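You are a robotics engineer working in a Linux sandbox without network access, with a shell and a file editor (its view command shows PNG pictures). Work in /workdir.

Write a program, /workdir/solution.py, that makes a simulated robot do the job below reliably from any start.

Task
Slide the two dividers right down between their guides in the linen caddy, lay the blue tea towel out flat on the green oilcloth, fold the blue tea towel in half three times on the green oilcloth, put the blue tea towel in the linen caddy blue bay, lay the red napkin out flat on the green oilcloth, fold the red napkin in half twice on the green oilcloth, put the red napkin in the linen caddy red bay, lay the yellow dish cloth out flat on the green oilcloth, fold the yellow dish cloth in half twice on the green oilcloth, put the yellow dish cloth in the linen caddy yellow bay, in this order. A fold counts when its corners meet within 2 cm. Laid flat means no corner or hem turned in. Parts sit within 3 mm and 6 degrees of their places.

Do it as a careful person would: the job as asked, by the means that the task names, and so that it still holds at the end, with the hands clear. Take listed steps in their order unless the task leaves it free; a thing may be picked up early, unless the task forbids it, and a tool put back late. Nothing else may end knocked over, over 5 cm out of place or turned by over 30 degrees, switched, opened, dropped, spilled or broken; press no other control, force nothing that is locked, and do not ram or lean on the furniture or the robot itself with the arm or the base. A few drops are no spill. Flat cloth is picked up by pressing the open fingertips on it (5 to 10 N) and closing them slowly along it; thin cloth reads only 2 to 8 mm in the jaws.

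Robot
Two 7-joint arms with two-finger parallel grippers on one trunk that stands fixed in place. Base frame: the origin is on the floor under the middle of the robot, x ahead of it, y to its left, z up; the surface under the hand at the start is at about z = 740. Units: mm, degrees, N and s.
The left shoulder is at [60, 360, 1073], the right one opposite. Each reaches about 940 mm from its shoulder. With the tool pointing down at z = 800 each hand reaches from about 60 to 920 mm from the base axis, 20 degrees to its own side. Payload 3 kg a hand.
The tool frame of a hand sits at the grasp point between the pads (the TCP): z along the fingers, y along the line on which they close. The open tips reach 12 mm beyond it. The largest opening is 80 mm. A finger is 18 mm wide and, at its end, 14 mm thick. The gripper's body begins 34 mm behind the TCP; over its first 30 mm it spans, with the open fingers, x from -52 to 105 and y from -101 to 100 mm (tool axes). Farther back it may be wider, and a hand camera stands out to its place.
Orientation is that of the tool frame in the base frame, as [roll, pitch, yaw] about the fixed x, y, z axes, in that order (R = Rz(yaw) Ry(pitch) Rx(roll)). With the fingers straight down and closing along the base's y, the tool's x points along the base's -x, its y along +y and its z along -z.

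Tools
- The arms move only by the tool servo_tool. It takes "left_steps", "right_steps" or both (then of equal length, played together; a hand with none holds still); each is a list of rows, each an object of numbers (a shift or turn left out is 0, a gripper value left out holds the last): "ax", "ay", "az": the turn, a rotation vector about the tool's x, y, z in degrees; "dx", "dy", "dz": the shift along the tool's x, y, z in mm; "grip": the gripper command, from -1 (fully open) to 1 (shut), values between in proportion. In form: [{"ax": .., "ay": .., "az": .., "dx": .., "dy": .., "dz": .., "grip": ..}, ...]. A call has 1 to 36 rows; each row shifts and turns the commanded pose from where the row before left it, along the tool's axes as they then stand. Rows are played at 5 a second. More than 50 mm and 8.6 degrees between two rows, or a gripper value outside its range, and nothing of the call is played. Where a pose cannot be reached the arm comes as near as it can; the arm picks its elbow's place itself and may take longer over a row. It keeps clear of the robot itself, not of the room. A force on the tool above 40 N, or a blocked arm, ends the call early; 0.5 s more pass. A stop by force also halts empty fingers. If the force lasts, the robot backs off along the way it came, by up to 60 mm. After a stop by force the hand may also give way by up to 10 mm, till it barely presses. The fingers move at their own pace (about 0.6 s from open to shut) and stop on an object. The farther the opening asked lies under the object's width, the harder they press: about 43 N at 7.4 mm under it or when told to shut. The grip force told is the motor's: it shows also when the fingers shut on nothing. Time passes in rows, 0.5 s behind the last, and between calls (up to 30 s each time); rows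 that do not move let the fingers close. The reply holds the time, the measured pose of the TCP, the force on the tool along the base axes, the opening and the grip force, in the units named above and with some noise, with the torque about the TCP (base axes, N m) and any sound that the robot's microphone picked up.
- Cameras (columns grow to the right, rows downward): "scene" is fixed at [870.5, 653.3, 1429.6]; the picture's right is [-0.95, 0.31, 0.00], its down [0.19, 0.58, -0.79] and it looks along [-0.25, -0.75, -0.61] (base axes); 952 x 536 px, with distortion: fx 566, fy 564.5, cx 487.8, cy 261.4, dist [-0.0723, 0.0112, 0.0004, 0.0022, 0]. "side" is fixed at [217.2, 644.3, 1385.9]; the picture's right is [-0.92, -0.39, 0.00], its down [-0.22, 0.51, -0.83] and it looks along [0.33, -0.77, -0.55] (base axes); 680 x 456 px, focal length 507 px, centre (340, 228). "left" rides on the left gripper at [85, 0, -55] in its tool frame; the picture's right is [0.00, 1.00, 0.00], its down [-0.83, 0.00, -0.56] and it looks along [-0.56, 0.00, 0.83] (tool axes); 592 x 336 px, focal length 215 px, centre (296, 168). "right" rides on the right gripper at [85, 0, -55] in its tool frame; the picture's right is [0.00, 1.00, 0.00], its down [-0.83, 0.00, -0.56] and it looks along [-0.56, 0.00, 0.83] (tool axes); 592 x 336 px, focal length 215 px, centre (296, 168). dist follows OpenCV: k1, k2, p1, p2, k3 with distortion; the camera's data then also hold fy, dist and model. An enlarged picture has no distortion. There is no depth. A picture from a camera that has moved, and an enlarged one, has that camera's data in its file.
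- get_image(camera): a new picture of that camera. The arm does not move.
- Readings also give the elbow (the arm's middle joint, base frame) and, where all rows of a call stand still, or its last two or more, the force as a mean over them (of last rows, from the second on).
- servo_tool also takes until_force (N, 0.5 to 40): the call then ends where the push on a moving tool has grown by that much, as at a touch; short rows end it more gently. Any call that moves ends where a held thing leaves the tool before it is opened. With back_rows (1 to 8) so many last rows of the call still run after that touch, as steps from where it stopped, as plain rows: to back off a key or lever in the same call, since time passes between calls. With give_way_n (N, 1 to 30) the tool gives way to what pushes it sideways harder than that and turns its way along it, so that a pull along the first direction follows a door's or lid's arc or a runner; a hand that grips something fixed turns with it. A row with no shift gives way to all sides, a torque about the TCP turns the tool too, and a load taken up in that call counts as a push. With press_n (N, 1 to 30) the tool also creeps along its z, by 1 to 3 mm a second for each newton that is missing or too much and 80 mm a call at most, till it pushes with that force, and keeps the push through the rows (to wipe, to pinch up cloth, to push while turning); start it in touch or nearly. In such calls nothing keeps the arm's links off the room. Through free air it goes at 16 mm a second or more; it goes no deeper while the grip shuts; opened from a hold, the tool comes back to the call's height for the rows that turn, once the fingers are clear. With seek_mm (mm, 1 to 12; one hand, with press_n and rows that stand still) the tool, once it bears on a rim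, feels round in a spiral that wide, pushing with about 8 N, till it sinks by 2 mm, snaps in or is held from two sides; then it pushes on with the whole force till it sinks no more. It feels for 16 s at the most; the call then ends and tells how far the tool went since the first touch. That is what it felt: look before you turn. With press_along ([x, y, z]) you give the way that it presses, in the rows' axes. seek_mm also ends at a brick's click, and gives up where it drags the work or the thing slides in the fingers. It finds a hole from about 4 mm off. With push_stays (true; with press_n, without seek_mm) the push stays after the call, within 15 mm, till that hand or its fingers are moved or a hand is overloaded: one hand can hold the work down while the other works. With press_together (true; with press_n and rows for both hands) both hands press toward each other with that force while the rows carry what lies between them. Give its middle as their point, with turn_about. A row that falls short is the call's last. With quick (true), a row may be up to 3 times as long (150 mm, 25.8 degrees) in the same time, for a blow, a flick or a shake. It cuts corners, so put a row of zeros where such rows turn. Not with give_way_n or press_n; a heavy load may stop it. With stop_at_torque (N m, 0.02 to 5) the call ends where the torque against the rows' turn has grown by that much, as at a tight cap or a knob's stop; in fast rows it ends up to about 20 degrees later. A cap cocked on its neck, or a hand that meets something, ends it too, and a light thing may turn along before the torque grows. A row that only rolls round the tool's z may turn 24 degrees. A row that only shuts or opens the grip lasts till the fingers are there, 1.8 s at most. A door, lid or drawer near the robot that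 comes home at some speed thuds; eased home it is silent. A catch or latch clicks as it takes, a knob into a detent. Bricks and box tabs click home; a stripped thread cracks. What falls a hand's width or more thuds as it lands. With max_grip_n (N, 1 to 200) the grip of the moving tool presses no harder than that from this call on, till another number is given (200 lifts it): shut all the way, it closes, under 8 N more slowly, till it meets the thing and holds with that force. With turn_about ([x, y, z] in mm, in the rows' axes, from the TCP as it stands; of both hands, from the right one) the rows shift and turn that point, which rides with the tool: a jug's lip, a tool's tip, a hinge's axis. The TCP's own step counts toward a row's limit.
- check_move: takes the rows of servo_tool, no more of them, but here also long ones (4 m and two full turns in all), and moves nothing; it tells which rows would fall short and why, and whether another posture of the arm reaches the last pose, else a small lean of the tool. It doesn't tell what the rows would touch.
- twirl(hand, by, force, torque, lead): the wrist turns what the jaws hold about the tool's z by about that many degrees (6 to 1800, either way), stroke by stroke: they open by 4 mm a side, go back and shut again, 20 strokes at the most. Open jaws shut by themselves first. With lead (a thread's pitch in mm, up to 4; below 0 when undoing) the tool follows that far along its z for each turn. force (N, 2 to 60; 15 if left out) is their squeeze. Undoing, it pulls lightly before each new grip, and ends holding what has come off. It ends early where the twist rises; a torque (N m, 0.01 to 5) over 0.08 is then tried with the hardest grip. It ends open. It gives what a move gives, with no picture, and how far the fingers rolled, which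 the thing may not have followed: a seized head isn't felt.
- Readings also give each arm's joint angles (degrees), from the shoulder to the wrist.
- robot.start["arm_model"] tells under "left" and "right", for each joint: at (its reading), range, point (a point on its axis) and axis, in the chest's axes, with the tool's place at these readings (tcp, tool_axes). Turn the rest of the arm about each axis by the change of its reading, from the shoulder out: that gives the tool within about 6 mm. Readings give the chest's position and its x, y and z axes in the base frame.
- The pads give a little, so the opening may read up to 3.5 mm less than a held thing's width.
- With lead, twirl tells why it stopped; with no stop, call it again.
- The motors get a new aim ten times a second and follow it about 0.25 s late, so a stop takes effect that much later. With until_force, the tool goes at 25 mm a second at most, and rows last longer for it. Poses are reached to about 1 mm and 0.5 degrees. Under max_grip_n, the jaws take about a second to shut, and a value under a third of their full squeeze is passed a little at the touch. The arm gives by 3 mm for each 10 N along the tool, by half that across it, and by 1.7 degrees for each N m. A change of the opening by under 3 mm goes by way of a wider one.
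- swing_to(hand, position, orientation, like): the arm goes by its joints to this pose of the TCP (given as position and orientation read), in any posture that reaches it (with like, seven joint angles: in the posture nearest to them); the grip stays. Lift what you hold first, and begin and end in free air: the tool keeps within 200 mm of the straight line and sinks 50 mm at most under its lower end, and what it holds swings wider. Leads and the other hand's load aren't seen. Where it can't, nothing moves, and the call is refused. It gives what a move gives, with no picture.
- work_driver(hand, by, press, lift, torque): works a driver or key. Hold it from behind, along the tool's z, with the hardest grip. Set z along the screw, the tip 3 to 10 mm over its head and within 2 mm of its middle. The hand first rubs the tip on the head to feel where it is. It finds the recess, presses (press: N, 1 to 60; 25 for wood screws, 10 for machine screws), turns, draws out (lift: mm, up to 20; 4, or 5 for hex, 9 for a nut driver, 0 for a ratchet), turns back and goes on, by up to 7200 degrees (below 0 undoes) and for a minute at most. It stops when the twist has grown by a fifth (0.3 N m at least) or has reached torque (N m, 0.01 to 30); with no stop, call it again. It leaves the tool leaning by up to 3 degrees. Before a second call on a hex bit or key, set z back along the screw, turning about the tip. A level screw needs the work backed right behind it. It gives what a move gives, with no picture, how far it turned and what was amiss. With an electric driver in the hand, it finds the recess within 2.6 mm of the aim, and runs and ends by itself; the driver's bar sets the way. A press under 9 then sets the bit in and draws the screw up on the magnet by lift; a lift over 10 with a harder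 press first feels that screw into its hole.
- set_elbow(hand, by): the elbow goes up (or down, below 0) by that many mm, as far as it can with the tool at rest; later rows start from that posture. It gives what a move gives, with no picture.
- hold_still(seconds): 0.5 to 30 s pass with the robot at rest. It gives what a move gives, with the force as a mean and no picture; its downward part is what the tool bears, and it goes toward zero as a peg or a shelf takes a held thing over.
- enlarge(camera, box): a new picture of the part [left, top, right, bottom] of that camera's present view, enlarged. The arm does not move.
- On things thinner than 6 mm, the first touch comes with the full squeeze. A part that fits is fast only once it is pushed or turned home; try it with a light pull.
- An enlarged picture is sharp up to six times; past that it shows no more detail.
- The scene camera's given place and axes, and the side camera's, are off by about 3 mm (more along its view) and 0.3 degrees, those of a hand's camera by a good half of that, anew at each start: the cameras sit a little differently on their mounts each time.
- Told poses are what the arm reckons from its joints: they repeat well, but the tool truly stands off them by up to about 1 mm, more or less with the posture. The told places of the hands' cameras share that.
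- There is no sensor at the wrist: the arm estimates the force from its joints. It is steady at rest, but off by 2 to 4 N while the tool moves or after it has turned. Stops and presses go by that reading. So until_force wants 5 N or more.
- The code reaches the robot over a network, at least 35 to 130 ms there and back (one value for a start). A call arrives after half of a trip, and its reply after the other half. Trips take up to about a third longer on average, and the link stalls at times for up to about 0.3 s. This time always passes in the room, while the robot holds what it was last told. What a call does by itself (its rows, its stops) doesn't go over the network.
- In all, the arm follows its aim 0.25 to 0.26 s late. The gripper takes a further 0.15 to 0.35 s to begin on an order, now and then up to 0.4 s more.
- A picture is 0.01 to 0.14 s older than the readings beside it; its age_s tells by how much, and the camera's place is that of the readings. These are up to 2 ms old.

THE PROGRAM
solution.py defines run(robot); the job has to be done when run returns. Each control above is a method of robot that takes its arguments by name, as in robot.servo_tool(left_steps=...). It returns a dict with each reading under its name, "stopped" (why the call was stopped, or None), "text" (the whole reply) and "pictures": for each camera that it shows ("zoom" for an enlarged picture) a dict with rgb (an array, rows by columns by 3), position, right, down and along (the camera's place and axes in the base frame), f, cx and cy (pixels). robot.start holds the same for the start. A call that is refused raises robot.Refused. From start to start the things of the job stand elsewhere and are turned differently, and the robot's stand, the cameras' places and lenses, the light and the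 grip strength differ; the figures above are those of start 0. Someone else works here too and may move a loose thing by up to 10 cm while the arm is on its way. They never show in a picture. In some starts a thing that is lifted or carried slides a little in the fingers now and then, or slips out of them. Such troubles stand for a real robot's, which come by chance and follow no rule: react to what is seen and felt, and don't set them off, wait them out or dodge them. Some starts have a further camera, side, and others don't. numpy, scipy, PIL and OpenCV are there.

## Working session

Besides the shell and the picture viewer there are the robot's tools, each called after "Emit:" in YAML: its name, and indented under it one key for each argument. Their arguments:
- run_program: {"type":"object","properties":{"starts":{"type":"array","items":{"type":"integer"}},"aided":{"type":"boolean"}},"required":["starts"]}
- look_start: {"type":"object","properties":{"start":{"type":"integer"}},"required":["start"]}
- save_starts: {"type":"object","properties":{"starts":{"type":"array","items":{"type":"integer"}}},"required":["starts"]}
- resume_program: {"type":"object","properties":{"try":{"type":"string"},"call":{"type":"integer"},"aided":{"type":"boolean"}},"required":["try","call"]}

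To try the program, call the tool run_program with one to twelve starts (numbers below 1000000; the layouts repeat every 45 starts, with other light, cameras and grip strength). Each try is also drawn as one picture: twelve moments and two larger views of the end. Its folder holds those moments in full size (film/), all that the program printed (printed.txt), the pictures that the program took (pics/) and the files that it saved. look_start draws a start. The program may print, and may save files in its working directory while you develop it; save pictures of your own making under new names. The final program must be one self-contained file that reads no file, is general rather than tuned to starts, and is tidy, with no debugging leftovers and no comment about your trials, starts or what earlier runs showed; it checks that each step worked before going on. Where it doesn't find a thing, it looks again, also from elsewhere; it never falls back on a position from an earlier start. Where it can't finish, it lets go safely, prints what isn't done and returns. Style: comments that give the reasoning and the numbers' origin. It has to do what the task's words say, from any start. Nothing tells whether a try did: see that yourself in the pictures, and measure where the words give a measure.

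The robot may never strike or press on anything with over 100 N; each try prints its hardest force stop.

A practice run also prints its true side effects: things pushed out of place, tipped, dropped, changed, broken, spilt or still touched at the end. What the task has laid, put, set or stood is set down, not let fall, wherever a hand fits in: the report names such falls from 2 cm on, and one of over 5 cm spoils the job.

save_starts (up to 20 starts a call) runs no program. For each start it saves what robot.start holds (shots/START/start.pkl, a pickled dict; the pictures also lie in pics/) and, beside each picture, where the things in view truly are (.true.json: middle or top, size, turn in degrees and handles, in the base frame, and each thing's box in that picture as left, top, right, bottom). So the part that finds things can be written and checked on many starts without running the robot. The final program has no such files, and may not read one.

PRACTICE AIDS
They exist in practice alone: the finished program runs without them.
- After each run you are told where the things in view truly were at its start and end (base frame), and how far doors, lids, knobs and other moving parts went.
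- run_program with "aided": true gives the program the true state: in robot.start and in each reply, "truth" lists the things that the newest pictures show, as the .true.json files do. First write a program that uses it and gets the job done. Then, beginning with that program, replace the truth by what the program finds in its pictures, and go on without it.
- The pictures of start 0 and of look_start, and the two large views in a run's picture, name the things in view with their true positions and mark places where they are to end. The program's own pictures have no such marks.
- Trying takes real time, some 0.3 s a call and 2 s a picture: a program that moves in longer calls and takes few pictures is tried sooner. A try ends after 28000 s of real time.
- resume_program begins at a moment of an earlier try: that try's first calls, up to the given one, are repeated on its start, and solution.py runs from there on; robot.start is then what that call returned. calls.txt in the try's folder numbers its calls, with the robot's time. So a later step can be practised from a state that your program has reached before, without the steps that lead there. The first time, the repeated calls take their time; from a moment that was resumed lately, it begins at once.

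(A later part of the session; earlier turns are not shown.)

```bash
cd /workdir; cat src/10_head.py src/20_arms.py
```

```text
import itertools
import math
from collections import namedtuple

import cv2
import numpy as np
from scipy import ndimage, optimize
from scipy.spatial.transform import Rotation

HANDS = ("left", "right")
OTHER = {"left": "right", "right": "left"}
SIDE = {"left": 1.0, "right": -1.0}         # the sign of y on each hand's own side
UP = np.array([0.0, 0.0, 1.0])

TABLE = 740.0                               # height of the table top, as given
TOUCH = TABLE + 12.0                        # height of the TCP with the finger tips on the table
LAYER = 2.0                                 # what one layer of cloth reads in the jaws


class Trouble(Exception):
    """A step did not go as planned; the caller tries again or gives up."""


def vec(*values):
    return np.array(values, float)


def unit(v):
    return v / max(np.linalg.norm(v), 1e-9)


def dist(a, b):
    return float(np.linalg.norm(np.asarray(a, float) - b))


def heading(v):
    return math.degrees(math.atan2(v[1], v[0]))


def toward(angle):
    return vec(math.cos(math.radians(angle)), math.sin(math.radians(angle)))


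def left_of(v):
    return vec(-v[1], v[0])


def turned(v, angle):
    cos, sin = toward(angle)
    return cos * v + sin * left_of(v)


def wrap(angle, about=0.0, period=360.0):
    return (angle - about + period / 2) % period - period / 2 + about


def at(xy, z):
    return vec(xy[0], xy[1], z)


def eased(share):
    return share * share * (3.0 - 2.0 * share)


def tilt(lean):
    """The rotation that swings downward fingers toward the level direction `lean` (degrees)."""
    return cv2.Rodrigues(np.radians([lean[1], -lean[0], 0.0]))[0]


class Stance:
    """A pose with the fingers down, in numbers that can be blended without losing whole turns.
    The jaws close across the heading `yaw`, and the hand's camera sits opposite to it."""

    def __init__(self, spot, yaw=0.0, lean=(0.0, 0.0)):
        self.spot, self.yaw, self.lean = np.asarray(spot, float), yaw, np.asarray(lean, float)
        cos, sin = toward(yaw)
        self.axes = tilt(self.lean) @ [[-cos, -sin, 0], [-sin, cos, 0], [0, 0, -1]]

    @property
    def xy(self):
        return self.spot[:2]

    def carry(self, points):
        """Points of the tool frame in the base frame."""
        return self.spot + np.asarray(points) @ self.axes.T

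    def moved(self, shift):
        return Stance(self.spot + np.r_[shift, 0.0][:3], self.yaw, self.lean)

    def level(self, z):
        return Stance(at(self.spot, z), self.yaw, self.lean)

    def blend(self, other, share):
        return Stance(self.spot + (other.spot - self.spot) * share,
                      self.yaw + (other.yaw - self.yaw) * share,
                      self.lean + (other.lean - self.lean) * share)

    def angle_to(self, other):
        return math.hypot(other.yaw - self.yaw, dist(other.lean, self.lean))


def each(stances, change):
    return {hand: change(stance) for hand, stance in stances.items()}


# ---------------------------------------------------------------------------------------------
# The arms: what they can reach, what they would touch, and how they are moved
# ---------------------------------------------------------------------------------------------

SHOULDER = {"left": vec(60, 360, 1073), "right": vec(60, -360, 1073)}
# From robot.start["arm_model"]: the wrist's centre lies 207 mm behind the TCP and 88 mm off the
# tool's axis, and the elbow's range holds it between 201 and 719 mm from the shoulder.
WRIST_BACK, WRIST_OFF, FOLDED, STRETCHED = 207.0, 88.0, 220.0, 712.0
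CAMERA_SEAT = vec(85, 0, -55)

# The hand as balls (x, y, z, radius in the tool frame) round the given outline of its body.
HAND_BALLS = np.array([[0, -68, -68, 38], [0, -24, -68, 38], [0, 24, -68, 38], [0, 68, -68, 38],
                       [82, 0, -60, 28], [45, 0, -85, 28], [-25, 0, -65, 31], [0, 0, -130, 56],
                       [-45, 40, -135, 42], [0, 0, -200, 58],
                       [0, 0, -255, 55], [0, 28, -12, 24], [0, -28, -12, 24]], float)
# The rim of the hand's underside, which begins 34 mm behind the TCP.
HAND_RIM = np.array([[x, y, -34] for x in (-32, 0, 32) for y in (-101, -50, 50, 101)]
                    + [[105, 22, -34], [105, -22, -34], [68, 0, -34], [-52, 0, -34]], float)


def outward(hand, spot):
    return unit((spot[:2] - SHOULDER[hand][:2]))


def wrist_of(hand, stance):
    """Where the wrist's centre comes when it is swung toward the shoulder, as the arm holds it."""
    axis = stance.axes[:, 2]
    back = stance.spot - WRIST_BACK * axis
    home = SHOULDER[hand] - back
    return back + WRIST_OFF * unit(home - (home @ axis) * axis)


def span_of(hand, stance):
    return dist(wrist_of(hand, stance), SHOULDER[hand])


def roll_of(hand, stance):
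    """The last joint's angle, roughly: 0 with the camera on the shoulder's side of the hand."""
    return SIDE[hand] * (stance.yaw - heading(outward(hand, stance.spot - WRIST_BACK * stance.axes[:, 2])))


def reaches(hand, stance, spare=0.0):
    """The last joint turns from -209 to 119 degrees; a swung elbow uses up some of that."""
    return FOLDED < span_of(hand, stance) < STRETCHED - spare and -170.0 < roll_of(hand, stance) < 100.0


def eased_reach(hand, stance, most=30.0):
    """The same place with the fingers leaning outward or inward as far as the arm needs it;
    a degree of lean moves the wrist by 3.6 mm."""
    lean = 0.0
    for _ in range(4):
        span = span_of(hand, Stance(stance.spot, stance.yaw, stance.lean + lean * outward(hand, stance.spot)))
        lean = np.clip(lean + (span - np.clip(span, FOLDED + 25, STRETCHED - 12)) / 3.2, -most, most)
    return Stance(stance.spot, stance.yaw, stance.lean + lean * outward(hand, stance.spot))


def balls_of(hand, stance):
    """Hand, wrist and forearm as balls in the base frame."""
    wrist = wrist_of(hand, stance)
    inward = unit(SHOULDER[hand] - wrist)
    across = at(unit(-left_of(inward)), 0)
    forearm = unit(inward + 0.45 * UP)
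    centres = [wrist, wrist + 75 * across, wrist - 30 * across, wrist + 100 * forearm + 55 * across,
               wrist + 100 * forearm, wrist + 200 * forearm]
    return np.vstack([stance.carry(HAND_BALLS[:, :3]), centres]), np.r_[HAND_BALLS[:, 3], 60, 52, 55, 45, 50, 62]


def room_between(stances):
    """The gap between the two arms."""
    (a, ra), (b, rb) = (balls_of(hand, stances[hand]) for hand in HANDS)
    return float((np.linalg.norm(a[:, None] - b[None], axis=2) - ra[:, None] - rb[None]).min())


class Arms:
    """Turns stances in the base frame into the rows of servo_tool and keeps the newest readings."""

    ROW = 0.2                               # seconds that a row lasts

    def __init__(self, robot):
        self.robot = robot
        self.state = robot.start

    def call(self, tool, **arguments):
        try:
            reply = getattr(self.robot, tool)(**arguments)
        except self.robot.Refused as refusal:
            raise Trouble(f"{tool} was refused: {refusal}") from refusal
        if "left_position" in reply:
            self.state = reply
        dbg_call(self, tool, reply)                                                         #DBG
        return reply

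    def stance(self, hand):
        spot = vec(*self.state[hand + "_position"])
        axes = Rotation.from_euler("xyz", self.state[hand + "_orientation"], degrees=True).as_matrix()
        lean = unit(axes[:2, 2]) * math.degrees(math.acos(min(1.0, -axes[2, 2])))
        yaw = heading(-tilt(lean).T @ axes[:, 0])
        by_joint = heading(outward(hand, spot)) + SIDE[hand] * self.state[hand + "_joint angles"][6]
        return Stance(spot, wrap(yaw, by_joint), lean)

    def stances(self, hands=HANDS):
        return {hand: self.stance(hand) for hand in hands}

    def gap(self, hand):
        return self.state[hand + "_finger_gap"]

    def force(self, hand):
        return vec(*self.state[hand + "_ft_force"])

    def play(self, tracks, gaps=None, **options):
        """Plays one stance a row for each hand; `gaps` holds one opening, or one for each row.
        Returns why the call was stopped, or None."""
        count = len(next(iter(tracks.values())))
        openings = None if gaps is None else np.broadcast_to(gaps, count)
        last = self.stances(tracks)
        for first in range(0, count, 36):
            steps, quick = {}, False
            for hand, track in tracks.items():
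                rows = steps[hand + "_steps"] = []
                for index in range(first, min(count, first + 36)):
                    back = last[hand].axes.T
                    shift = back @ (track[index].spot - last[hand].spot)
                    turn = Rotation.from_matrix(back @ track[index].axes).as_rotvec(degrees=True)
                    quick |= bool(np.linalg.norm(shift) > 49.5 or np.linalg.norm(turn) > 8.5)
                    rows.append(dict(zip(("dx", "dy", "dz", "ax", "ay", "az"), map(float, np.r_[shift, turn]))))
                    if openings is not None:
                        rows[-1]["grip"] = float(1.0 - openings[index] / 40.0)
                    last[hand] = track[index]
            reply = self.call("servo_tool", **steps, **options, **({"quick": True} if quick else {}))
            if reply["stopped"]:
                return reply["stopped"]
        return None

    def follow(self, tracks, gaps=None, **options):
        """As play, but refuses a way that brings the arms together, and minds a stop."""
        now = self.stances()
        room = min(room_between(now) - 2.0, 8.0)
        for stances in zip(*tracks.values()):
            if room_between({**now, **dict(zip(tracks, stances))}) < room:
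                raise Trouble("the arms would meet")
        stopped = self.play(tracks, gaps, **options)
        if stopped:
            raise Trouble(stopped)
        if any(dist(self.stance(hand).spot, track[-1].spot) > 15 for hand, track in tracks.items()):
            say('SHORT', {h: (t[-1].spot, t[-1].yaw, t[-1].lean, self.stance(h).spot, self.state[h + '_joint angles']) for h, t in tracks.items()})   #DBG
            raise Trouble("an arm fell short")

    def route(self, legs):
        """Straight lines from the present stances; a leg is ({hand: stance}, speed)."""
        last = self.stances({hand for goal, _ in legs for hand in goal})
        tracks = {hand: [] for hand in last}
        for goal, speed in legs:
            goal = {**last, **goal}
            seconds = max(max(dist(goal[hand].spot, last[hand].spot) / speed,
                              last[hand].angle_to(goal[hand]) / 75.0) for hand in last)
            count = max(1, math.ceil(seconds / self.ROW))
            for hand in last:
                tracks[hand] += [last[hand].blend(goal[hand], (row + 1) / count) for row in range(count)]
            last = goal
        return tracks

    def move(self, *goals, speed=500.0, gap=None):
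        self.follow(self.route([(goal, speed) for goal in goals]), gap)

    def trace(self, curve, seconds, gaps=None):
        """Follows curve(0..1), which gives {hand: stance}, starting and ending gently."""
        now = self.stances()
        for count in range(max(2, round(seconds / self.ROW)), 60):
            stations = [curve(eased((row + 1) / count)) for row in range(count)]
            if all(dist(a[hand].spot, b[hand].spot) < 120 and a[hand].angle_to(b[hand]) < 17
                   for a, b in zip([now] + stations, stations) for hand in b):
                break
        self.follow({hand: [station[hand] for station in stations] for hand in stations[0]}, gaps)

    def glide(self, goal, seconds):
        """A straight, gentle move, for hands that carry something."""
        start = self.stances(goal)
        self.trace(lambda share: {hand: start[hand].blend(goal[hand], share) for hand in goal}, seconds)

    def grip(self, hands, gaps, **options):
        """Works the jaws, one row for each opening, with the hands standing still."""
        return self.play({hand: [self.stance(hand)] * len(gaps) for hand in hands}, gaps, **options)

    def raise_elbow(self, hand):
        """Turns of the hand swing the elbow aside bit by bit, toward the wall or the other arm.
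        With the third and fifth joints at zero it stands on top again."""
        joints = list(self.state[hand + "_joint angles"])
        if abs(joints[2]) > 14:
            stance = self.stance(hand)
            joints[0], joints[2], joints[4] = -SIDE[hand] * heading(outward(hand, stance.spot)), 0.0, 0.0
            self.call("swing_to", hand=hand, position=list(map(float, stance.spot)), like=joints,
                      orientation=self.state[hand + "_orientation"])
            say('elbow', hand, self.state[hand + '_joint angles'])                           #DBG
```

```bash
cd /workdir; cat src/30_vision.py src/40_shape.py
```

```text
# ---------------------------------------------------------------------------------------------
# Pictures, and plans of the table made from them
# ---------------------------------------------------------------------------------------------

BLACK = np.float32([24, 22, 28])            # the cameras' raised black level, taken off before ratios


class Picture:
    """One picture with its camera; maps between pixels and the base frame."""

    def __init__(self, data, on_hand=True):
        self.rgb = data.get("rgb")
        self.position = np.asarray(data["position"], float)
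        self.axes = np.array([data["right"], data["down"], data["along"]], float)
        self.focal = vec(data["f"], data.get("fy", data["f"]))
        self.centre = vec(data["cx"], data["cy"])
        self.distortion = data.get("dist")
        self.on_hand = on_hand

    def slopes(self, points):
        local = (np.asarray(points) - self.position) @ self.axes.T
        return local[..., :2] / np.maximum(local[..., 2:], 1e-3)

    def pixels(self, points):
        slopes = self.slopes(points)
        if self.distortion is not None:
            k1, k2, p1, p2, k3 = self.distortion
            x, y = np.moveaxis(np.clip(slopes, -1.5, 1.5), -1, 0)
            r = x * x + y * y
            gain = 1 + r * (k1 + r * (k2 + r * k3))
            slopes = np.stack([x * gain + 2 * p1 * x * y + p2 * (r + 2 * x * x),
                               y * gain + 2 * p2 * x * y + p1 * (r + 2 * y * y)], -1)
        return slopes * self.focal + self.centre

    def sample(self, points):
        """The colours at a 2-D array of points, and which of them are in view."""
        spots = np.clip(self.pixels(points) - 0.5, -1e4, 1e4).astype(np.float32)
        height, width = self.rgb.shape[:2]
        seen = (spots >= 1).all(-1) & (spots <= (width - 2, height - 2)).all(-1)
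        if self.on_hand:
            # The open fingers stand in the lower part of a hand's picture, on both sides.
            across, below = np.moveaxis(self.slopes(points), -1, 0)
            seen &= (below < 0.25) | (np.abs(across) < 0.33)
        colours = cv2.remap(self.rgb.astype(np.float32), spots, None, cv2.INTER_LINEAR,
                            borderMode=cv2.BORDER_REPLICATE)
        return colours, seen


def hand_camera(stance):
    """The camera of a hand that stands so, by its given seat, without a picture."""
    right, down, along = np.array([[0, 1, 0], [-0.829, 0, -0.559], [-0.559, 0, 0.829]]) @ stance.axes.T
    return Picture(dict(position=stance.carry(CAMERA_SEAT), right=right, down=down, along=along,
                        f=215.0, cx=296.0, cy=168.0))


def viewpoint(xy, height, yaw=0.0, pitch=23.0):
    """The stance that puts a hand's camera so high over a place. At a pitch of 23 degrees the
    picture's part that is free of the fingers reaches equally far ahead and behind."""
    stance = Stance(at(xy, TABLE + height), yaw, -pitch * toward(yaw))
    return stance.moved(-stance.axes @ CAMERA_SEAT)


class Grid:
    """A raster over the table: rows run along x, columns along y."""

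    def __init__(self, centre, half, cell=1.0):
        self.cell = cell
        self.origin = np.asarray(centre[:2], float) - half
        self.shape = tuple(int(round(2 * h / cell)) + 1 for h in half)
        self.xy = self.origin + cell * np.moveaxis(np.indices(self.shape), 0, -1)

    def points(self, z):
        return np.dstack([self.xy, np.full(self.shape, float(z))])

    def corners(self, z):
        return self.points(z)[[0, 0, -1, -1], [0, -1, -1, 0]]

    def cells(self, xy):
        return (np.asarray(xy) - self.origin) / self.cell

    def read(self, raster, xy):
        index = np.moveaxis(self.cells(xy), -1, 0)
        return ndimage.map_coordinates(raster, index.reshape(2, -1), order=1, mode="nearest",
                                       output=float).reshape(index.shape[1:])

    def outline(self, mask):
        """The longest outer contour of a mask, anticlockwise seen from above."""
        contours, _ = cv2.findContours(mask.astype(np.uint8), cv2.RETR_EXTERNAL, cv2.CHAIN_APPROX_NONE)
        ring = self.origin + self.cell * max(contours, key=cv2.contourArea)[:, 0, ::-1]
        return ring if cv2.contourArea(ring.astype(np.float32), True) > 0 else ring[::-1]


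def tint(colours):
    """log(red / green) and log(blue / green): these hold under shadow and exposure."""
    logs = np.log(np.maximum(colours - BLACK, 4.0))
    return logs[..., [0, 2]] - logs[..., 1:2]


def disc(radius):
    return cv2.getStructuringElement(cv2.MORPH_ELLIPSE, (2 * radius + 1, 2 * radius + 1))


def opened(mask, radius):
    return cv2.morphologyEx(mask.astype(np.uint8), cv2.MORPH_OPEN, disc(radius)) > 0


def closed(mask, radius):
    return cv2.morphologyEx(mask.astype(np.uint8), cv2.MORPH_CLOSE, disc(radius)) > 0


def grown(mask, radius):
    return cv2.dilate(mask.astype(np.uint8), disc(radius)) > 0


def largest(mask):
    """The largest connected part of a mask, with its holes filled."""
    labels, count = ndimage.label(mask)
    if count == 0:
        return mask
    return ndimage.binary_fill_holes(labels == 1 + np.argmax(np.bincount(labels.ravel())[1:]))


# ---------------------------------------------------------------------------------------------
# What the outline of a cloth tells
# ---------------------------------------------------------------------------------------------

# ways: the directions of its two edges, away from it; runs: how far each stays straight;
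# blunt: how far the outline stays behind the point where those edges would meet.
Vertex = namedtuple("Vertex", "xy angle ways runs blunt index")


def evenly(ring):
    """A closed outline, lightly smoothed, with a point at every millimetre."""
    ring = ndimage.gaussian_filter1d(ring, 1.2, axis=0, mode="wrap")
    ring = np.vstack([ring, ring[:1]])
    way = np.r_[0, np.cumsum(np.linalg.norm(np.diff(ring, axis=0), axis=1))]
    steps = np.arange(0, way[-1], 1.0)
    return np.stack([np.interp(steps, way, ring[:, 0]), np.interp(steps, way, ring[:, 1])], -1)


def line_through(points):
    """The middle of the points and their direction, from the first toward the last."""
    middle = points.mean(0)
    way = np.linalg.svd(points - middle, full_matrices=False)[2][0]
    return middle, way * np.sign(way @ (points[-1] - points[0]) + 1e-9)


def straight_run(points):
    """How many of the points keep close to their chord; a hem waves by 2 to 3 mm."""
    for count in range(16, len(points), 4):
        chord = unit(points[count] - points[0])
        if np.abs((points[:count] - points[0]) @ left_of(chord)).max() > 2.5 + 0.012 * count:
            return count - 4
    return len(points)


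def vertices_of(ring):
    """The convex corners of an anticlockwise outline."""
    ahead, behind = np.roll(ring, -16, 0) - ring, ring - np.roll(ring, 16, 0)
    turn = wrap(np.degrees(np.arctan2(*ahead.T[::-1]) - np.arctan2(*behind.T[::-1])))
    found = []
    for index in np.flatnonzero((turn > 28) & (turn == ndimage.maximum_filter1d(turn, 33, mode="wrap"))):
        lines, runs = [], []
        for sense in (1, -1):
            points = ring[(index + sense * np.arange(6, min(520, len(ring) // 2))) % len(ring)]
            run = straight_run(points)
            lines.append(line_through(points[:int(np.clip(run - 6, 12, 70))]))
            runs.append(run + 3)
        (p, u), (q, v) = lines
        angle = math.degrees(math.acos(np.clip(u @ v, -1, 1)))
        meet = p + u * ((q - p) @ left_of(v)) / (u @ left_of(v)) if 25 < angle < 165 else ring[index]
        blunt = np.linalg.norm(ring[np.arange(index - 12, index + 13) % len(ring)] - meet, axis=1).min()
        found.append(Vertex(meet if blunt < 6 else ring[index], angle, (u, v), runs, blunt, index))
    return found


def inward(vertex):
    """The bisector, into the cloth; the first edge runs anticlockwise, with the cloth on its left."""
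    return toward(heading(vertex.ways[0]) + vertex.angle / 2)


def squareness(vertex):
    """From 0 to 1: how much this looks like one of the cloth's own corners, lying free."""
    return float(np.clip(1.6 - abs(vertex.angle - 90) / 9, 0, 1) * np.clip(2.0 - vertex.blunt / 4, 0, 1)
                 * np.clip((min(vertex.runs) - 12) / 36, 0, 1))


# A place to pinch: a point of the outline, the way from it into the cloth, by how many degrees
# the jaws may close off that way, how far in the outer finger's face is set, and their opening.
Hold = namedtuple("Hold", "xy inward slack tail jaws")
TAIL = 12.0                                 # nearly all of the outer finger's tip is on the cloth
# Two places to spread a cloth by; hem: the length of the side whose ends they are, if they are.
Pair = namedtuple("Pair", "worth holds hem")


def tip_hold(vertex):
    return Hold(vertex.xy, inward(vertex), 60, -6 if D.scoop else TAIL, 44)


def hem_hold(ring, vertex, edge, way, along=13.0):
    """Across an edge that leaves a vertex by `way`; a whole finger's width lies on the cloth."""
    point = ring[np.linalg.norm(ring - vertex.xy - way * along, axis=1).argmin()]
    return Hold(point, left_of(way) * (1, -1)[edge], 20, TAIL, 44)


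def pairs_of(ring, vertices, cloth, last_holds):
    """The pairs worth trying. Hung from two neighbouring corners, a cloth falls open. Hung from a
    corner and any other point, it lies folded once, along a line through that corner, and one of
    that corner's hems then shows in full in the outline, with a right angle at its other end.
    So the best bet is a straight edge as long as a side that ends in a right angle. The edge
    between the last holds is a fold, and what trailed farthest behind them is a corner."""
    behind = {v.index: 0.0 for v in vertices}
    if len(last_holds) == 2:
        depths = [abs((v.xy - last_holds[0]) @ left_of(unit(last_holds[1] - last_holds[0]))) for v in vertices]
        behind = {v.index: depth / max(max(depths), 100.0) for v, depth in zip(vertices, depths)}
    pairs = []
    for u, v in itertools.permutations(vertices, 2):
        length, way = dist(u.xy, v.xy), unit(v.xy - u.xy)
        if length < 170:
            continue
        stretch = ring[np.arange(u.index + 30, u.index + max((v.index - u.index) % len(ring) - 30, 31)) % len(ring)]
        straight = np.clip(2.0 - np.abs((stretch - u.xy) @ left_of(way)).max() / (8 + 0.03 * length), 0, 1)
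        side = cloth.width if length < 1.05 * cloth.width else cloth.length
        square = sorted([squareness(u) * (u.ways[0] @ way > 0.95), squareness(v) * (v.ways[1] @ way < -0.95)])
        trailing = max(behind[u.index], behind[v.index])
        stale = len(last_holds) == 2 and trailing < 0.3
        if straight > 0 and length < 1.05 * side and not stale:
            whole = length > 0.84 * side
            sure = min(1.0, 0.2 + 0.55 * square[1] + 0.15 * square[0] + 0.4 * trailing ** 2) * straight
            gain = (1.0 if whole else 0.85 * length / side) * (1.0 if side == cloth.length else 0.8)
            holds = [hem_hold(ring, end, edge, sense * way) if end.angle > 72 and whole else tip_hold(end)
                     for edge, (end, sense) in enumerate(((u, 1), (v, -1)))]
            pairs.append(Pair(0.3 + 0.7 * sure * gain, holds, side if whole else None))
        if u.index < v.index:
            # Held by opposite corners, a square lies doubled with no corner free to take.
            doubles = cloth.length == cloth.width and length > 1.25 * cloth.width
            worth = 0.2 + 0.08 * (squareness(u) + squareness(v)) + 0.2 * length / cloth.length + 0.1 * trailing
            pairs.append(Pair(worth - 0.2 * doubles - 0.3 * stale, [tip_hold(u), tip_hold(v)], None))
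    for u, v in itertools.permutations(vertices, 2):
        for edge in (0, 1):
            if squareness(u) > 0.4 and u.runs[edge] > 85 and dist(u.xy, v.xy) > 1.15 * cloth.width:
                pairs.append(Pair(0.48 + 0.05 * squareness(v), [hem_hold(ring, u, edge, u.ways[edge], 70), tip_hold(v)], None))
    return pairs


class Frame:
    """The four straight sides that an outline would have without its dents. Corner k lies
    between the sides k - 1 and k; side 0 is the far one, then come left, near and right."""

    def __init__(self, ring):
        centre, size, angle = cv2.minAreaRect(ring.astype(np.float32))
        self.ring = ring
        self.normals, self.offsets = [], []
        for side in range(4):
            normal = toward(wrap(angle, 0, 90) + 90 * side)
            depth, along = ((ring - centre) @ np.array([normal, left_of(normal)]).T).T
            chosen = (depth > 0.5 * depth.max()) & (np.abs(along) < 0.8 * along.max())
            slope, offset = 0.0, depth.max()
            for slack in (12, 6, 3, 3):
                if chosen.sum() > 12:
                    slope, offset = np.polyfit(along[chosen], depth[chosen], 1)
                chosen &= depth > offset + slope * along - slack
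            self.normals.append(unit(normal - slope * left_of(normal)))
            self.offsets.append(self.normals[-1] @ (centre + offset * normal))
        self.corners = np.array([np.linalg.solve([self.normals[k - 1], self.normals[k]],
                                                 [self.offsets[k - 1], self.offsets[k]]) for k in range(4)])
        self.centre = self.corners.mean(0)
        self.lengths = np.linalg.norm(np.roll(self.corners, -1, 0) - self.corners, axis=1)

    def missing(self, points):
        """How far the outline stays inside these points of the frame."""
        contour = self.ring.astype(np.float32)
        return np.array([max(0.0, -cv2.pointPolygonTest(contour, tuple(map(float, p)), True)) for p in points])

    def along(self, side, shares):
        first, second = self.corners[side], self.corners[(side + 1) % 4]
        return first + np.outer(shares, second - first)

    def dent(self, side):
        """The deepest dent in a side, away from its corners, and where it is."""
        points = self.along(side, np.linspace(0.15, 0.85, 15))
        depths = self.missing(points)
        return depths.max(), points[depths.argmax()]

    @property
    def skew(self):
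        return abs(dist(*self.corners[::2]) - dist(*self.corners[1::2]))
```

```bash
cd /workdir; cat src/50_bench.py src/55_pinch.py
```

```text
# ---------------------------------------------------------------------------------------------
# The table: where the oilcloth and the cloths are, and where the hands may go
# ---------------------------------------------------------------------------------------------

# Sizes as the cloths measure in a picture when they lie flat.
Cloth = namedtuple("Cloth", "name colour length width folds")
CLOTHS = (Cloth("blue tea towel", "blue", 414.0, 294.0, 3),
          Cloth("red napkin", "red", 291.0, 291.0, 2),
          Cloth("yellow dish cloth", "yellow", 255.0, 255.0, 2))


def green(tints):
    """Only the oilcloth has less red and less blue than green, in any light."""
    return (tints[..., 0] < -0.08) & (tints[..., 1] < -0.05)


def dyed(tints, on_green):
    """Which cloth each cell shows, by its tint against the oilcloth's. Wood reads about
    (0.42, 0), so on the bare table red and yellow have to stand out further."""
    red, blue = np.moveaxis(tints, -1, 0)
    return {"blue": (blue > 0.18) & (red < 0.36),
            "red": (red > np.where(on_green, 0.45, 0.7)) & (blue > -0.05),
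            "yellow": (red > 0.2) & (red < 0.62) & (blue < np.where(on_green, 0.05, -0.15))}


class Sight:
    """One cloth as it lies: its outline, and how far each place is from the other things."""

    def __init__(self, grid, mask, blocked):
        self.grid, self.mask = grid, mask
        self.area = float(mask.sum()) * grid.cell ** 2
        self.ring = evenly(grid.outline(mask))
        self.vertices = vertices_of(self.ring)
        self.clearance = ndimage.distance_transform_edt(~blocked) * grid.cell

    def room(self, points):
        return self.grid.read(self.clearance, np.atleast_2d(points)).min()


class Bench:
    CRUISE = TOUCH + 100.0                  # the hand's underside clears everything on the table
    HIGH_EDGE = TABLE + 58.0                # the dividers stand 52 mm over the table

    def __init__(self, robot):
        self.arms = Arms(robot)
        self.middle = self.half = None      # of the oilcloth
        self.caddy_edge = None              # the y at which the caddy begins
        self.stand = None                   # the middle of the dividers' stand
        self.white = {}                     # the oilcloth's tint in each hand's camera

    def zoom(self, hand, points):
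        """An enlarged picture, from a hand's camera, of the part that holds these points."""
        pixels = hand_camera(self.arms.stance(hand)).pixels(points)
        box = np.r_[np.clip(pixels.min(0), 0, (560, 316)), np.clip(pixels.max(0), (32, 20), (592, 336))]
        reply = self.arms.call("enlarge", camera=hand, box=[int(edge) for edge in box])
        return Picture(reply["pictures"]["zoom"])

    def find_oilcloth(self):
        """Looks from high over the middle of the arms' reach, then again from over what it found."""
        guesses = [vec(520, 0), vec(520, -180), vec(660, 0), vec(400, 0), vec(520, 180)]
        for _ in range(8):
            guess = guesses.pop(0)
            self.arms.move({hand: eased_reach(hand, viewpoint(guess + (0, SIDE[hand] * 190), 490))
                            for hand in HANDS}, gap=80)
            grid = Grid(guess, (330, 460), 1.5)
            tints, mask = {}, np.zeros(grid.shape, bool)
            for hand in HANDS:
                colours, seen = self.zoom(hand, grid.corners(TABLE)).sample(grid.points(TABLE))
                tints[hand] = tint(cv2.GaussianBlur(colours, (0, 0), 1.0))
                tints[hand][~seen] = 0.0
                mask |= green(tints[hand])
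            mask = opened(mask, 3)
            if mask.sum() * grid.cell ** 2 > 4e4:
                low, high = np.percentile(grid.xy[mask & largest(mask)], (0.5, 99.5), axis=0)
                middle, half = (low + high) / 2, (high - low) / 2 + 1.5
                if abs(middle[0] - guess[0]) < 25 and abs(middle[1] - guess[1]) < 120:
                    self.middle, self.half = middle, half
                    self.white = {hand: np.median(t[mask & green(t)], axis=0) for hand, t in tints.items()}
                    return
                guesses.insert(0, middle)
            if not guesses:
                break
        raise Trouble("the oilcloth was not found")

    def lookout(self, hand):
        """Where a hand waits, with all of the oilcloth in its camera's view."""
        return eased_reach(hand, viewpoint(self.middle + (0, SIDE[hand] * 190), 450))

    def aside(self, hand):
        """Where a hand leaves the whole oilcloth to the other; the right one has a wall beside it."""
        return viewpoint(self.middle + (-30, 380 if hand == "left" else -320), 480)

    def withdraw(self):
        """Both hands rise, open and go to their lookouts; if they hinder each other, they part first."""
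        for attempt in range(4):
            now = self.arms.stances()
            apart = unit(now["left"].xy - now["right"].xy) * 25.0 * attempt
            legs = [{hand: eased_reach(hand, stance.moved(SIDE[hand] * apart).level(max(stance.spot[2], self.CRUISE)))
                     for hand, stance in now.items()}]
            goal = {hand: self.lookout(hand) for hand in HANDS}
            if attempt:
                legs += [{hand: goal[hand]} for hand in (HANDS if attempt % 2 else HANDS[::-1])]
            if all(dist(now[hand].spot, goal[hand].spot) < 5 and self.arms.gap(hand) > 75 for hand in HANDS):
                break
            try:
                tracks = self.arms.route([(leg, 550.0) for leg in legs + [goal]])
                low = [any(track[row].spot[2] < self.CRUISE - 1 for track in tracks.values())
                       for row in range(len(tracks["left"]))]
                self.arms.follow(tracks, np.where(low, max(map(self.arms.gap, HANDS)), 80).clip(0, 80))
                break
            except Trouble as trouble:
                say('WITHDRAW', trouble)                                                    #DBG
                if attempt == 3:
                    raise trouble
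        for hand in HANDS:
            self.arms.raise_elbow(hand)

    def see(self, cloth, hands=HANDS, centre=None, height=TABLE + 2.0):
        """The cloth as these hands' cameras see it from where they are, or None. What stands up
        from the table is seen displaced, each camera its own way; only what all see is kept."""
        grid = Grid(self.middle if centre is None else centre, (250, 290))
        offset = grid.xy - self.middle
        on_green = (np.abs(offset) < self.half - 3).all(-1)
        # The table ends 15 mm before the oilcloth; the stand's corners lie 67 mm from its middle.
        barred = (grid.xy[..., 1] < self.caddy_edge) | (offset[..., 0] < -self.half[0] - 22)
        near_stand = np.linalg.norm(grid.xy - self.stand, axis=-1) < 67
        mine, others = ~barred, np.zeros(grid.shape, bool)
        plans = []                                                                          #DBG
        for hand in hands:
            colours, seen = self.zoom(hand, grid.corners(TABLE)).sample(grid.points(height))
            plans.append(colours.clip(0, 255).astype(np.uint8))                             #DBG
            masks = dyed(tint(cv2.GaussianBlur(colours, (0, 0), 0.8)) - self.white[hand], on_green & ~near_stand)
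            mine &= closed(opened(masks.pop(cloth.colour) & seen & ~barred, 1), 2)
            for mask in masks.values():
                others |= opened(mask & seen, 3)
        mine = largest(mine)
        if mine.sum() < 0.06 * cloth.length * cloth.width:
            return None
        sight = Sight(grid, mine, barred | near_stand | (others & ~grown(mine, 6)))
        dbg_sight(self, cloth, sight, plans)                                                #DBG
        return sight

    def look(self, cloth):
        self.withdraw()
        return self.see(cloth)

    def fits(self, hand, stance):
        """In reach, with the hand's body clear of the table and of the caddy."""
        rim = stance.carry(HAND_RIM)
        over_caddy = rim[:, 1] < self.caddy_edge + 8
        return reaches(hand, stance) and (rim[:, 2] > np.where(over_caddy, self.HIGH_EDGE, TABLE + 18)).all()



# ---------------------------------------------------------------------------------------------
# Taking hold of cloth, and letting go of it
# ---------------------------------------------------------------------------------------------

# stance: with the open tips just over the cloth; jaws: their opening; sense: +1 or -1 for the
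# side, across the yaw, of the finger that is on the cloth's inner side.
Grasp = namedtuple("Grasp", "stance jaws sense cost")


def inner_way(stance, sense):
    return sense * left_of(toward(stance.yaw))


def skimming(stance, gap, clearance):
    """The stance at the height where its lowest finger tip clears the table by so much."""
    tips = stance.carry([[x, y, 12] for x in (-7, 7) for y in (-gap / 2 - 11, gap / 2 + 11)])
    return stance.moved(UP * (TABLE + clearance - tips[:, 2].min()))


class Pincher:
    """A pinch draws the cloth between the finger tips up into a loop. Cloth keeps a sharp crease,
    so the loop is undone as it was made, by pressing the tips down and opening them."""

    def __init__(self, bench):
        self.bench, self.arms = bench, bench.arms

    def grasps(self, hand, hold, sight, thickness=LAYER):
        """The ways in which a hand can pinch a hold, the easiest first."""
        easy = heading(outward(hand, hold.xy)) - SIDE[hand] * 35
        found = []
        for off in (0, 20, -20, 40, -40, 60, -60):
            way = turned(hold.inward, off)
            centre = hold.xy + hold.inward * (hold.tail + hold.jaws / 2)
            if abs(off) > hold.slack or sight.room(centre + np.outer((-1, 0, 1), way * (hold.jaws / 2 + 7))) < 13:
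                continue
            for sense in (1, -1):
                yaw = wrap(heading(way) - 90 * sense, easy)
                for pitch in (0, 10, -10, 20, -20):
                    stance = skimming(Stance(at(centre, TOUCH), yaw, pitch * toward(yaw)), hold.jaws, thickness)
                    if self.bench.fits(hand, stance) and self.bench.fits(hand, stance.moved(way * hold.jaws / 2)):
                        found.append(Grasp(stance, hold.jaws, sense, abs(off) / 25 + abs(yaw - easy) / 90 + abs(pitch) / 12))
                        break
        return sorted(found, key=lambda grasp: grasp.cost)

    def bear_down(self, hands, gap, press):
        for _ in range(4):
            self.arms.grip(hands, [gap] * 3, press_n=press)
            if all(self.arms.force(hand)[2] > 0.7 * press for hand in hands):
                break
        say('bear', _, [f'z{self.arms.stance(h).spot[2] - 752:.1f} f{self.arms.force(h)[2]}' for h in hands])   #DBG

    def work_jaws(self, senses, start, gaps, press, draw=0.0):
        """Changes the opening from `start` through `gaps` while pressing. The hands shift so that
        the inner fingers stand still, or else go outward by `draw` in all; if those moved inward,
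        two hands would pull the cloth out of each other's jaws."""
        now = self.arms.stances(senses)
        shifts = (start - np.array(gaps)) / 2 - np.linspace(0, draw, len(gaps))
        stopped = self.arms.play({hand: [now[hand].moved(inner_way(now[hand], sense) * shift) for shift in shifts]
                                  for hand, sense in senses.items()}, gaps, press_n=press)
        if stopped:
            raise Trouble(stopped)

    def close(self, grasps, jaws, press):
        """Closes slowly at first, while the cloth begins to buckle."""
        self.bear_down(grasps, jaws, press)
        self.work_jaws(each(grasps, lambda grasp: grasp.sense), jaws,
                       jaws * vec(0.92, 0.84, 0.76, 0.68, 0.59, 0.5, 0.39, 0.25, 0, 0), press)
        say('pinch', jaws, [f"{h[0]} z{self.arms.stance(h).spot[2] - 752:.1f} g{self.arms.gap(h)}" for h in grasps])   #DBG

    def undo(self, grasps, jaws):
        """Presses, opens, which draws the loops out flat, and rises."""
        self.arms.grip(grasps, [0] * 3 + [8] * 3, press_n=12)
        self.bear_down(grasps, 8, 12)
        self.work_jaws(each(grasps, lambda grasp: grasp.sense), 8, np.interp(range(8), (-1, 5), (8, jaws)), 12, 10)
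        self.arms.move(each(self.arms.stances(grasps), lambda stance: stance.moved(UP * 25)), speed=120)

    def holding(self, hand):
        return 0.9 < self.arms.gap(hand) < 25

    def approach(self, grasps, jaws):
        """The last stretch slants outward, so that a hem that stands up is laid out and not in."""
        low = each(grasps, lambda grasp: grasp.stance.moved(UP * 4))
        near = each(grasps, lambda grasp: grasp.stance.moved(at(inner_way(grasp.stance, grasp.sense) * 10, 26)))
        over = {hand: eased_reach(hand, stance.level(self.bench.CRUISE)) for hand, stance in near.items()}
        self.arms.follow(self.arms.route([(over, 550), (near, 350), (low, 80)]), jaws)

    def pinch(self, grasps, press=10):
        """Takes hold, and returns the opening that it began with. Shut on nothing, the jaws read
        0; at 6 mm or more, the cloth stands edgewise between them and will not bear a pull."""
        jaws = max(grasp.jaws for grasp in grasps.values())
        self.approach(grasps, jaws)
        self.close(grasps, jaws, press)
        first = [self.arms.gap(h) for h in grasps]                                          #DBG
        jammed = [hand for hand in grasps if self.arms.gap(hand) > 6]
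        if jammed:
            self.arms.follow({hand: [self.arms.stance(hand).moved(UP * 5)] * 4 for hand in jammed})
        second = [self.arms.gap(h) for h in grasps]                                         #DBG
        again = {hand: grasp._replace(stance=grasp.stance.moved(inner_way(grasp.stance, grasp.sense) * 6))
                 for hand, grasp in grasps.items() if not self.holding(hand)}
        if again:
            self.arms.move(each(self.arms.stances(again), lambda stance: stance.moved(UP * 25)), speed=150)
            self.arms.follow(self.arms.route([(each(again, lambda grasp: grasp.stance.moved(UP * rise)), 120)
                                              for rise in (25, 25, 25, 4)]), jaws + 10)
            self.close(again, jaws + 10, press + 2)
        rec('pinch', jaws=jaws, first=first, second=second, last=[self.arms.gap(h) for h in grasps])   #DBG
        if not all(map(self.holding, grasps)):
            raise Trouble("the pinch missed")
        return jaws

    def let_go(self):
        """Ends a move that went wrong: what is still held is lowered onto the oilcloth first."""
        for hand in HANDS:
            stance = self.arms.stance(hand)
            if self.holding(hand) and stance.spot[2] > TOUCH + 30:
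                try:
                    if self.holding(OTHER[hand]):
                        self.arms.grip([OTHER[hand]], [44])
                    self.arms.move({OTHER[hand]: self.bench.aside(OTHER[hand])}, speed=300)
                    goal = self.bench.middle + (0, SIDE[hand] * 40)
                    over = eased_reach(hand, Stance(at(goal, max(stance.spot[2], TOUCH + 200)), -SIDE[hand] * 30))
                    self.arms.move({hand: over}, {hand: eased_reach(hand, Stance(at(goal, TOUCH + 40), over.yaw))}, speed=250)
                except Trouble as trouble:
                    say('LETGO', trouble)                                                   #DBG
                    continue
        self.arms.grip(HANDS, [44])

    # ----- both hands side by side

    def abreast(self, yaws, x, z, width, lean=0.0):
        """Both hands side by side over the oilcloth, their cameras outward. Next to the caddy
        the right hand leans, which lifts its camera over the rim."""
        stances = {}
        for hand in HANDS:
            # Right of the oilcloth is the caddy; on its left the other cloths may reach onto it.
            y = self.bench.middle[1] - 8 + SIDE[hand] * width / 2
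            aslant = -12.0 * np.clip((self.bench.caddy_edge + 135 - y) / 15, 0, 1)
            stances[hand] = eased_reach(hand, Stance(vec(x, y, z), yaws[hand], (lean, aslant)))
        return stances

    @staticmethod
    def wheeled(start, goal, share):
        """Between two places of both hands, turning about their middle so that they keep apart."""
        stances = {hand: start[hand].blend(goal[hand], share) for hand in HANDS}
        old, new = (ends["left"].xy - ends["right"].xy for ends in (start, goal))
        line = toward(heading(old) + wrap(heading(new) - heading(old)) * share)
        line *= np.interp(share, (0, 1), (np.linalg.norm(old), np.linalg.norm(new)))
        middle = (stances["left"].xy + stances["right"].xy) / 2
        return {hand: eased_reach(hand, stance.moved(middle + SIDE[hand] * line / 2 - stance.xy))
                for hand, stance in stances.items()}
```

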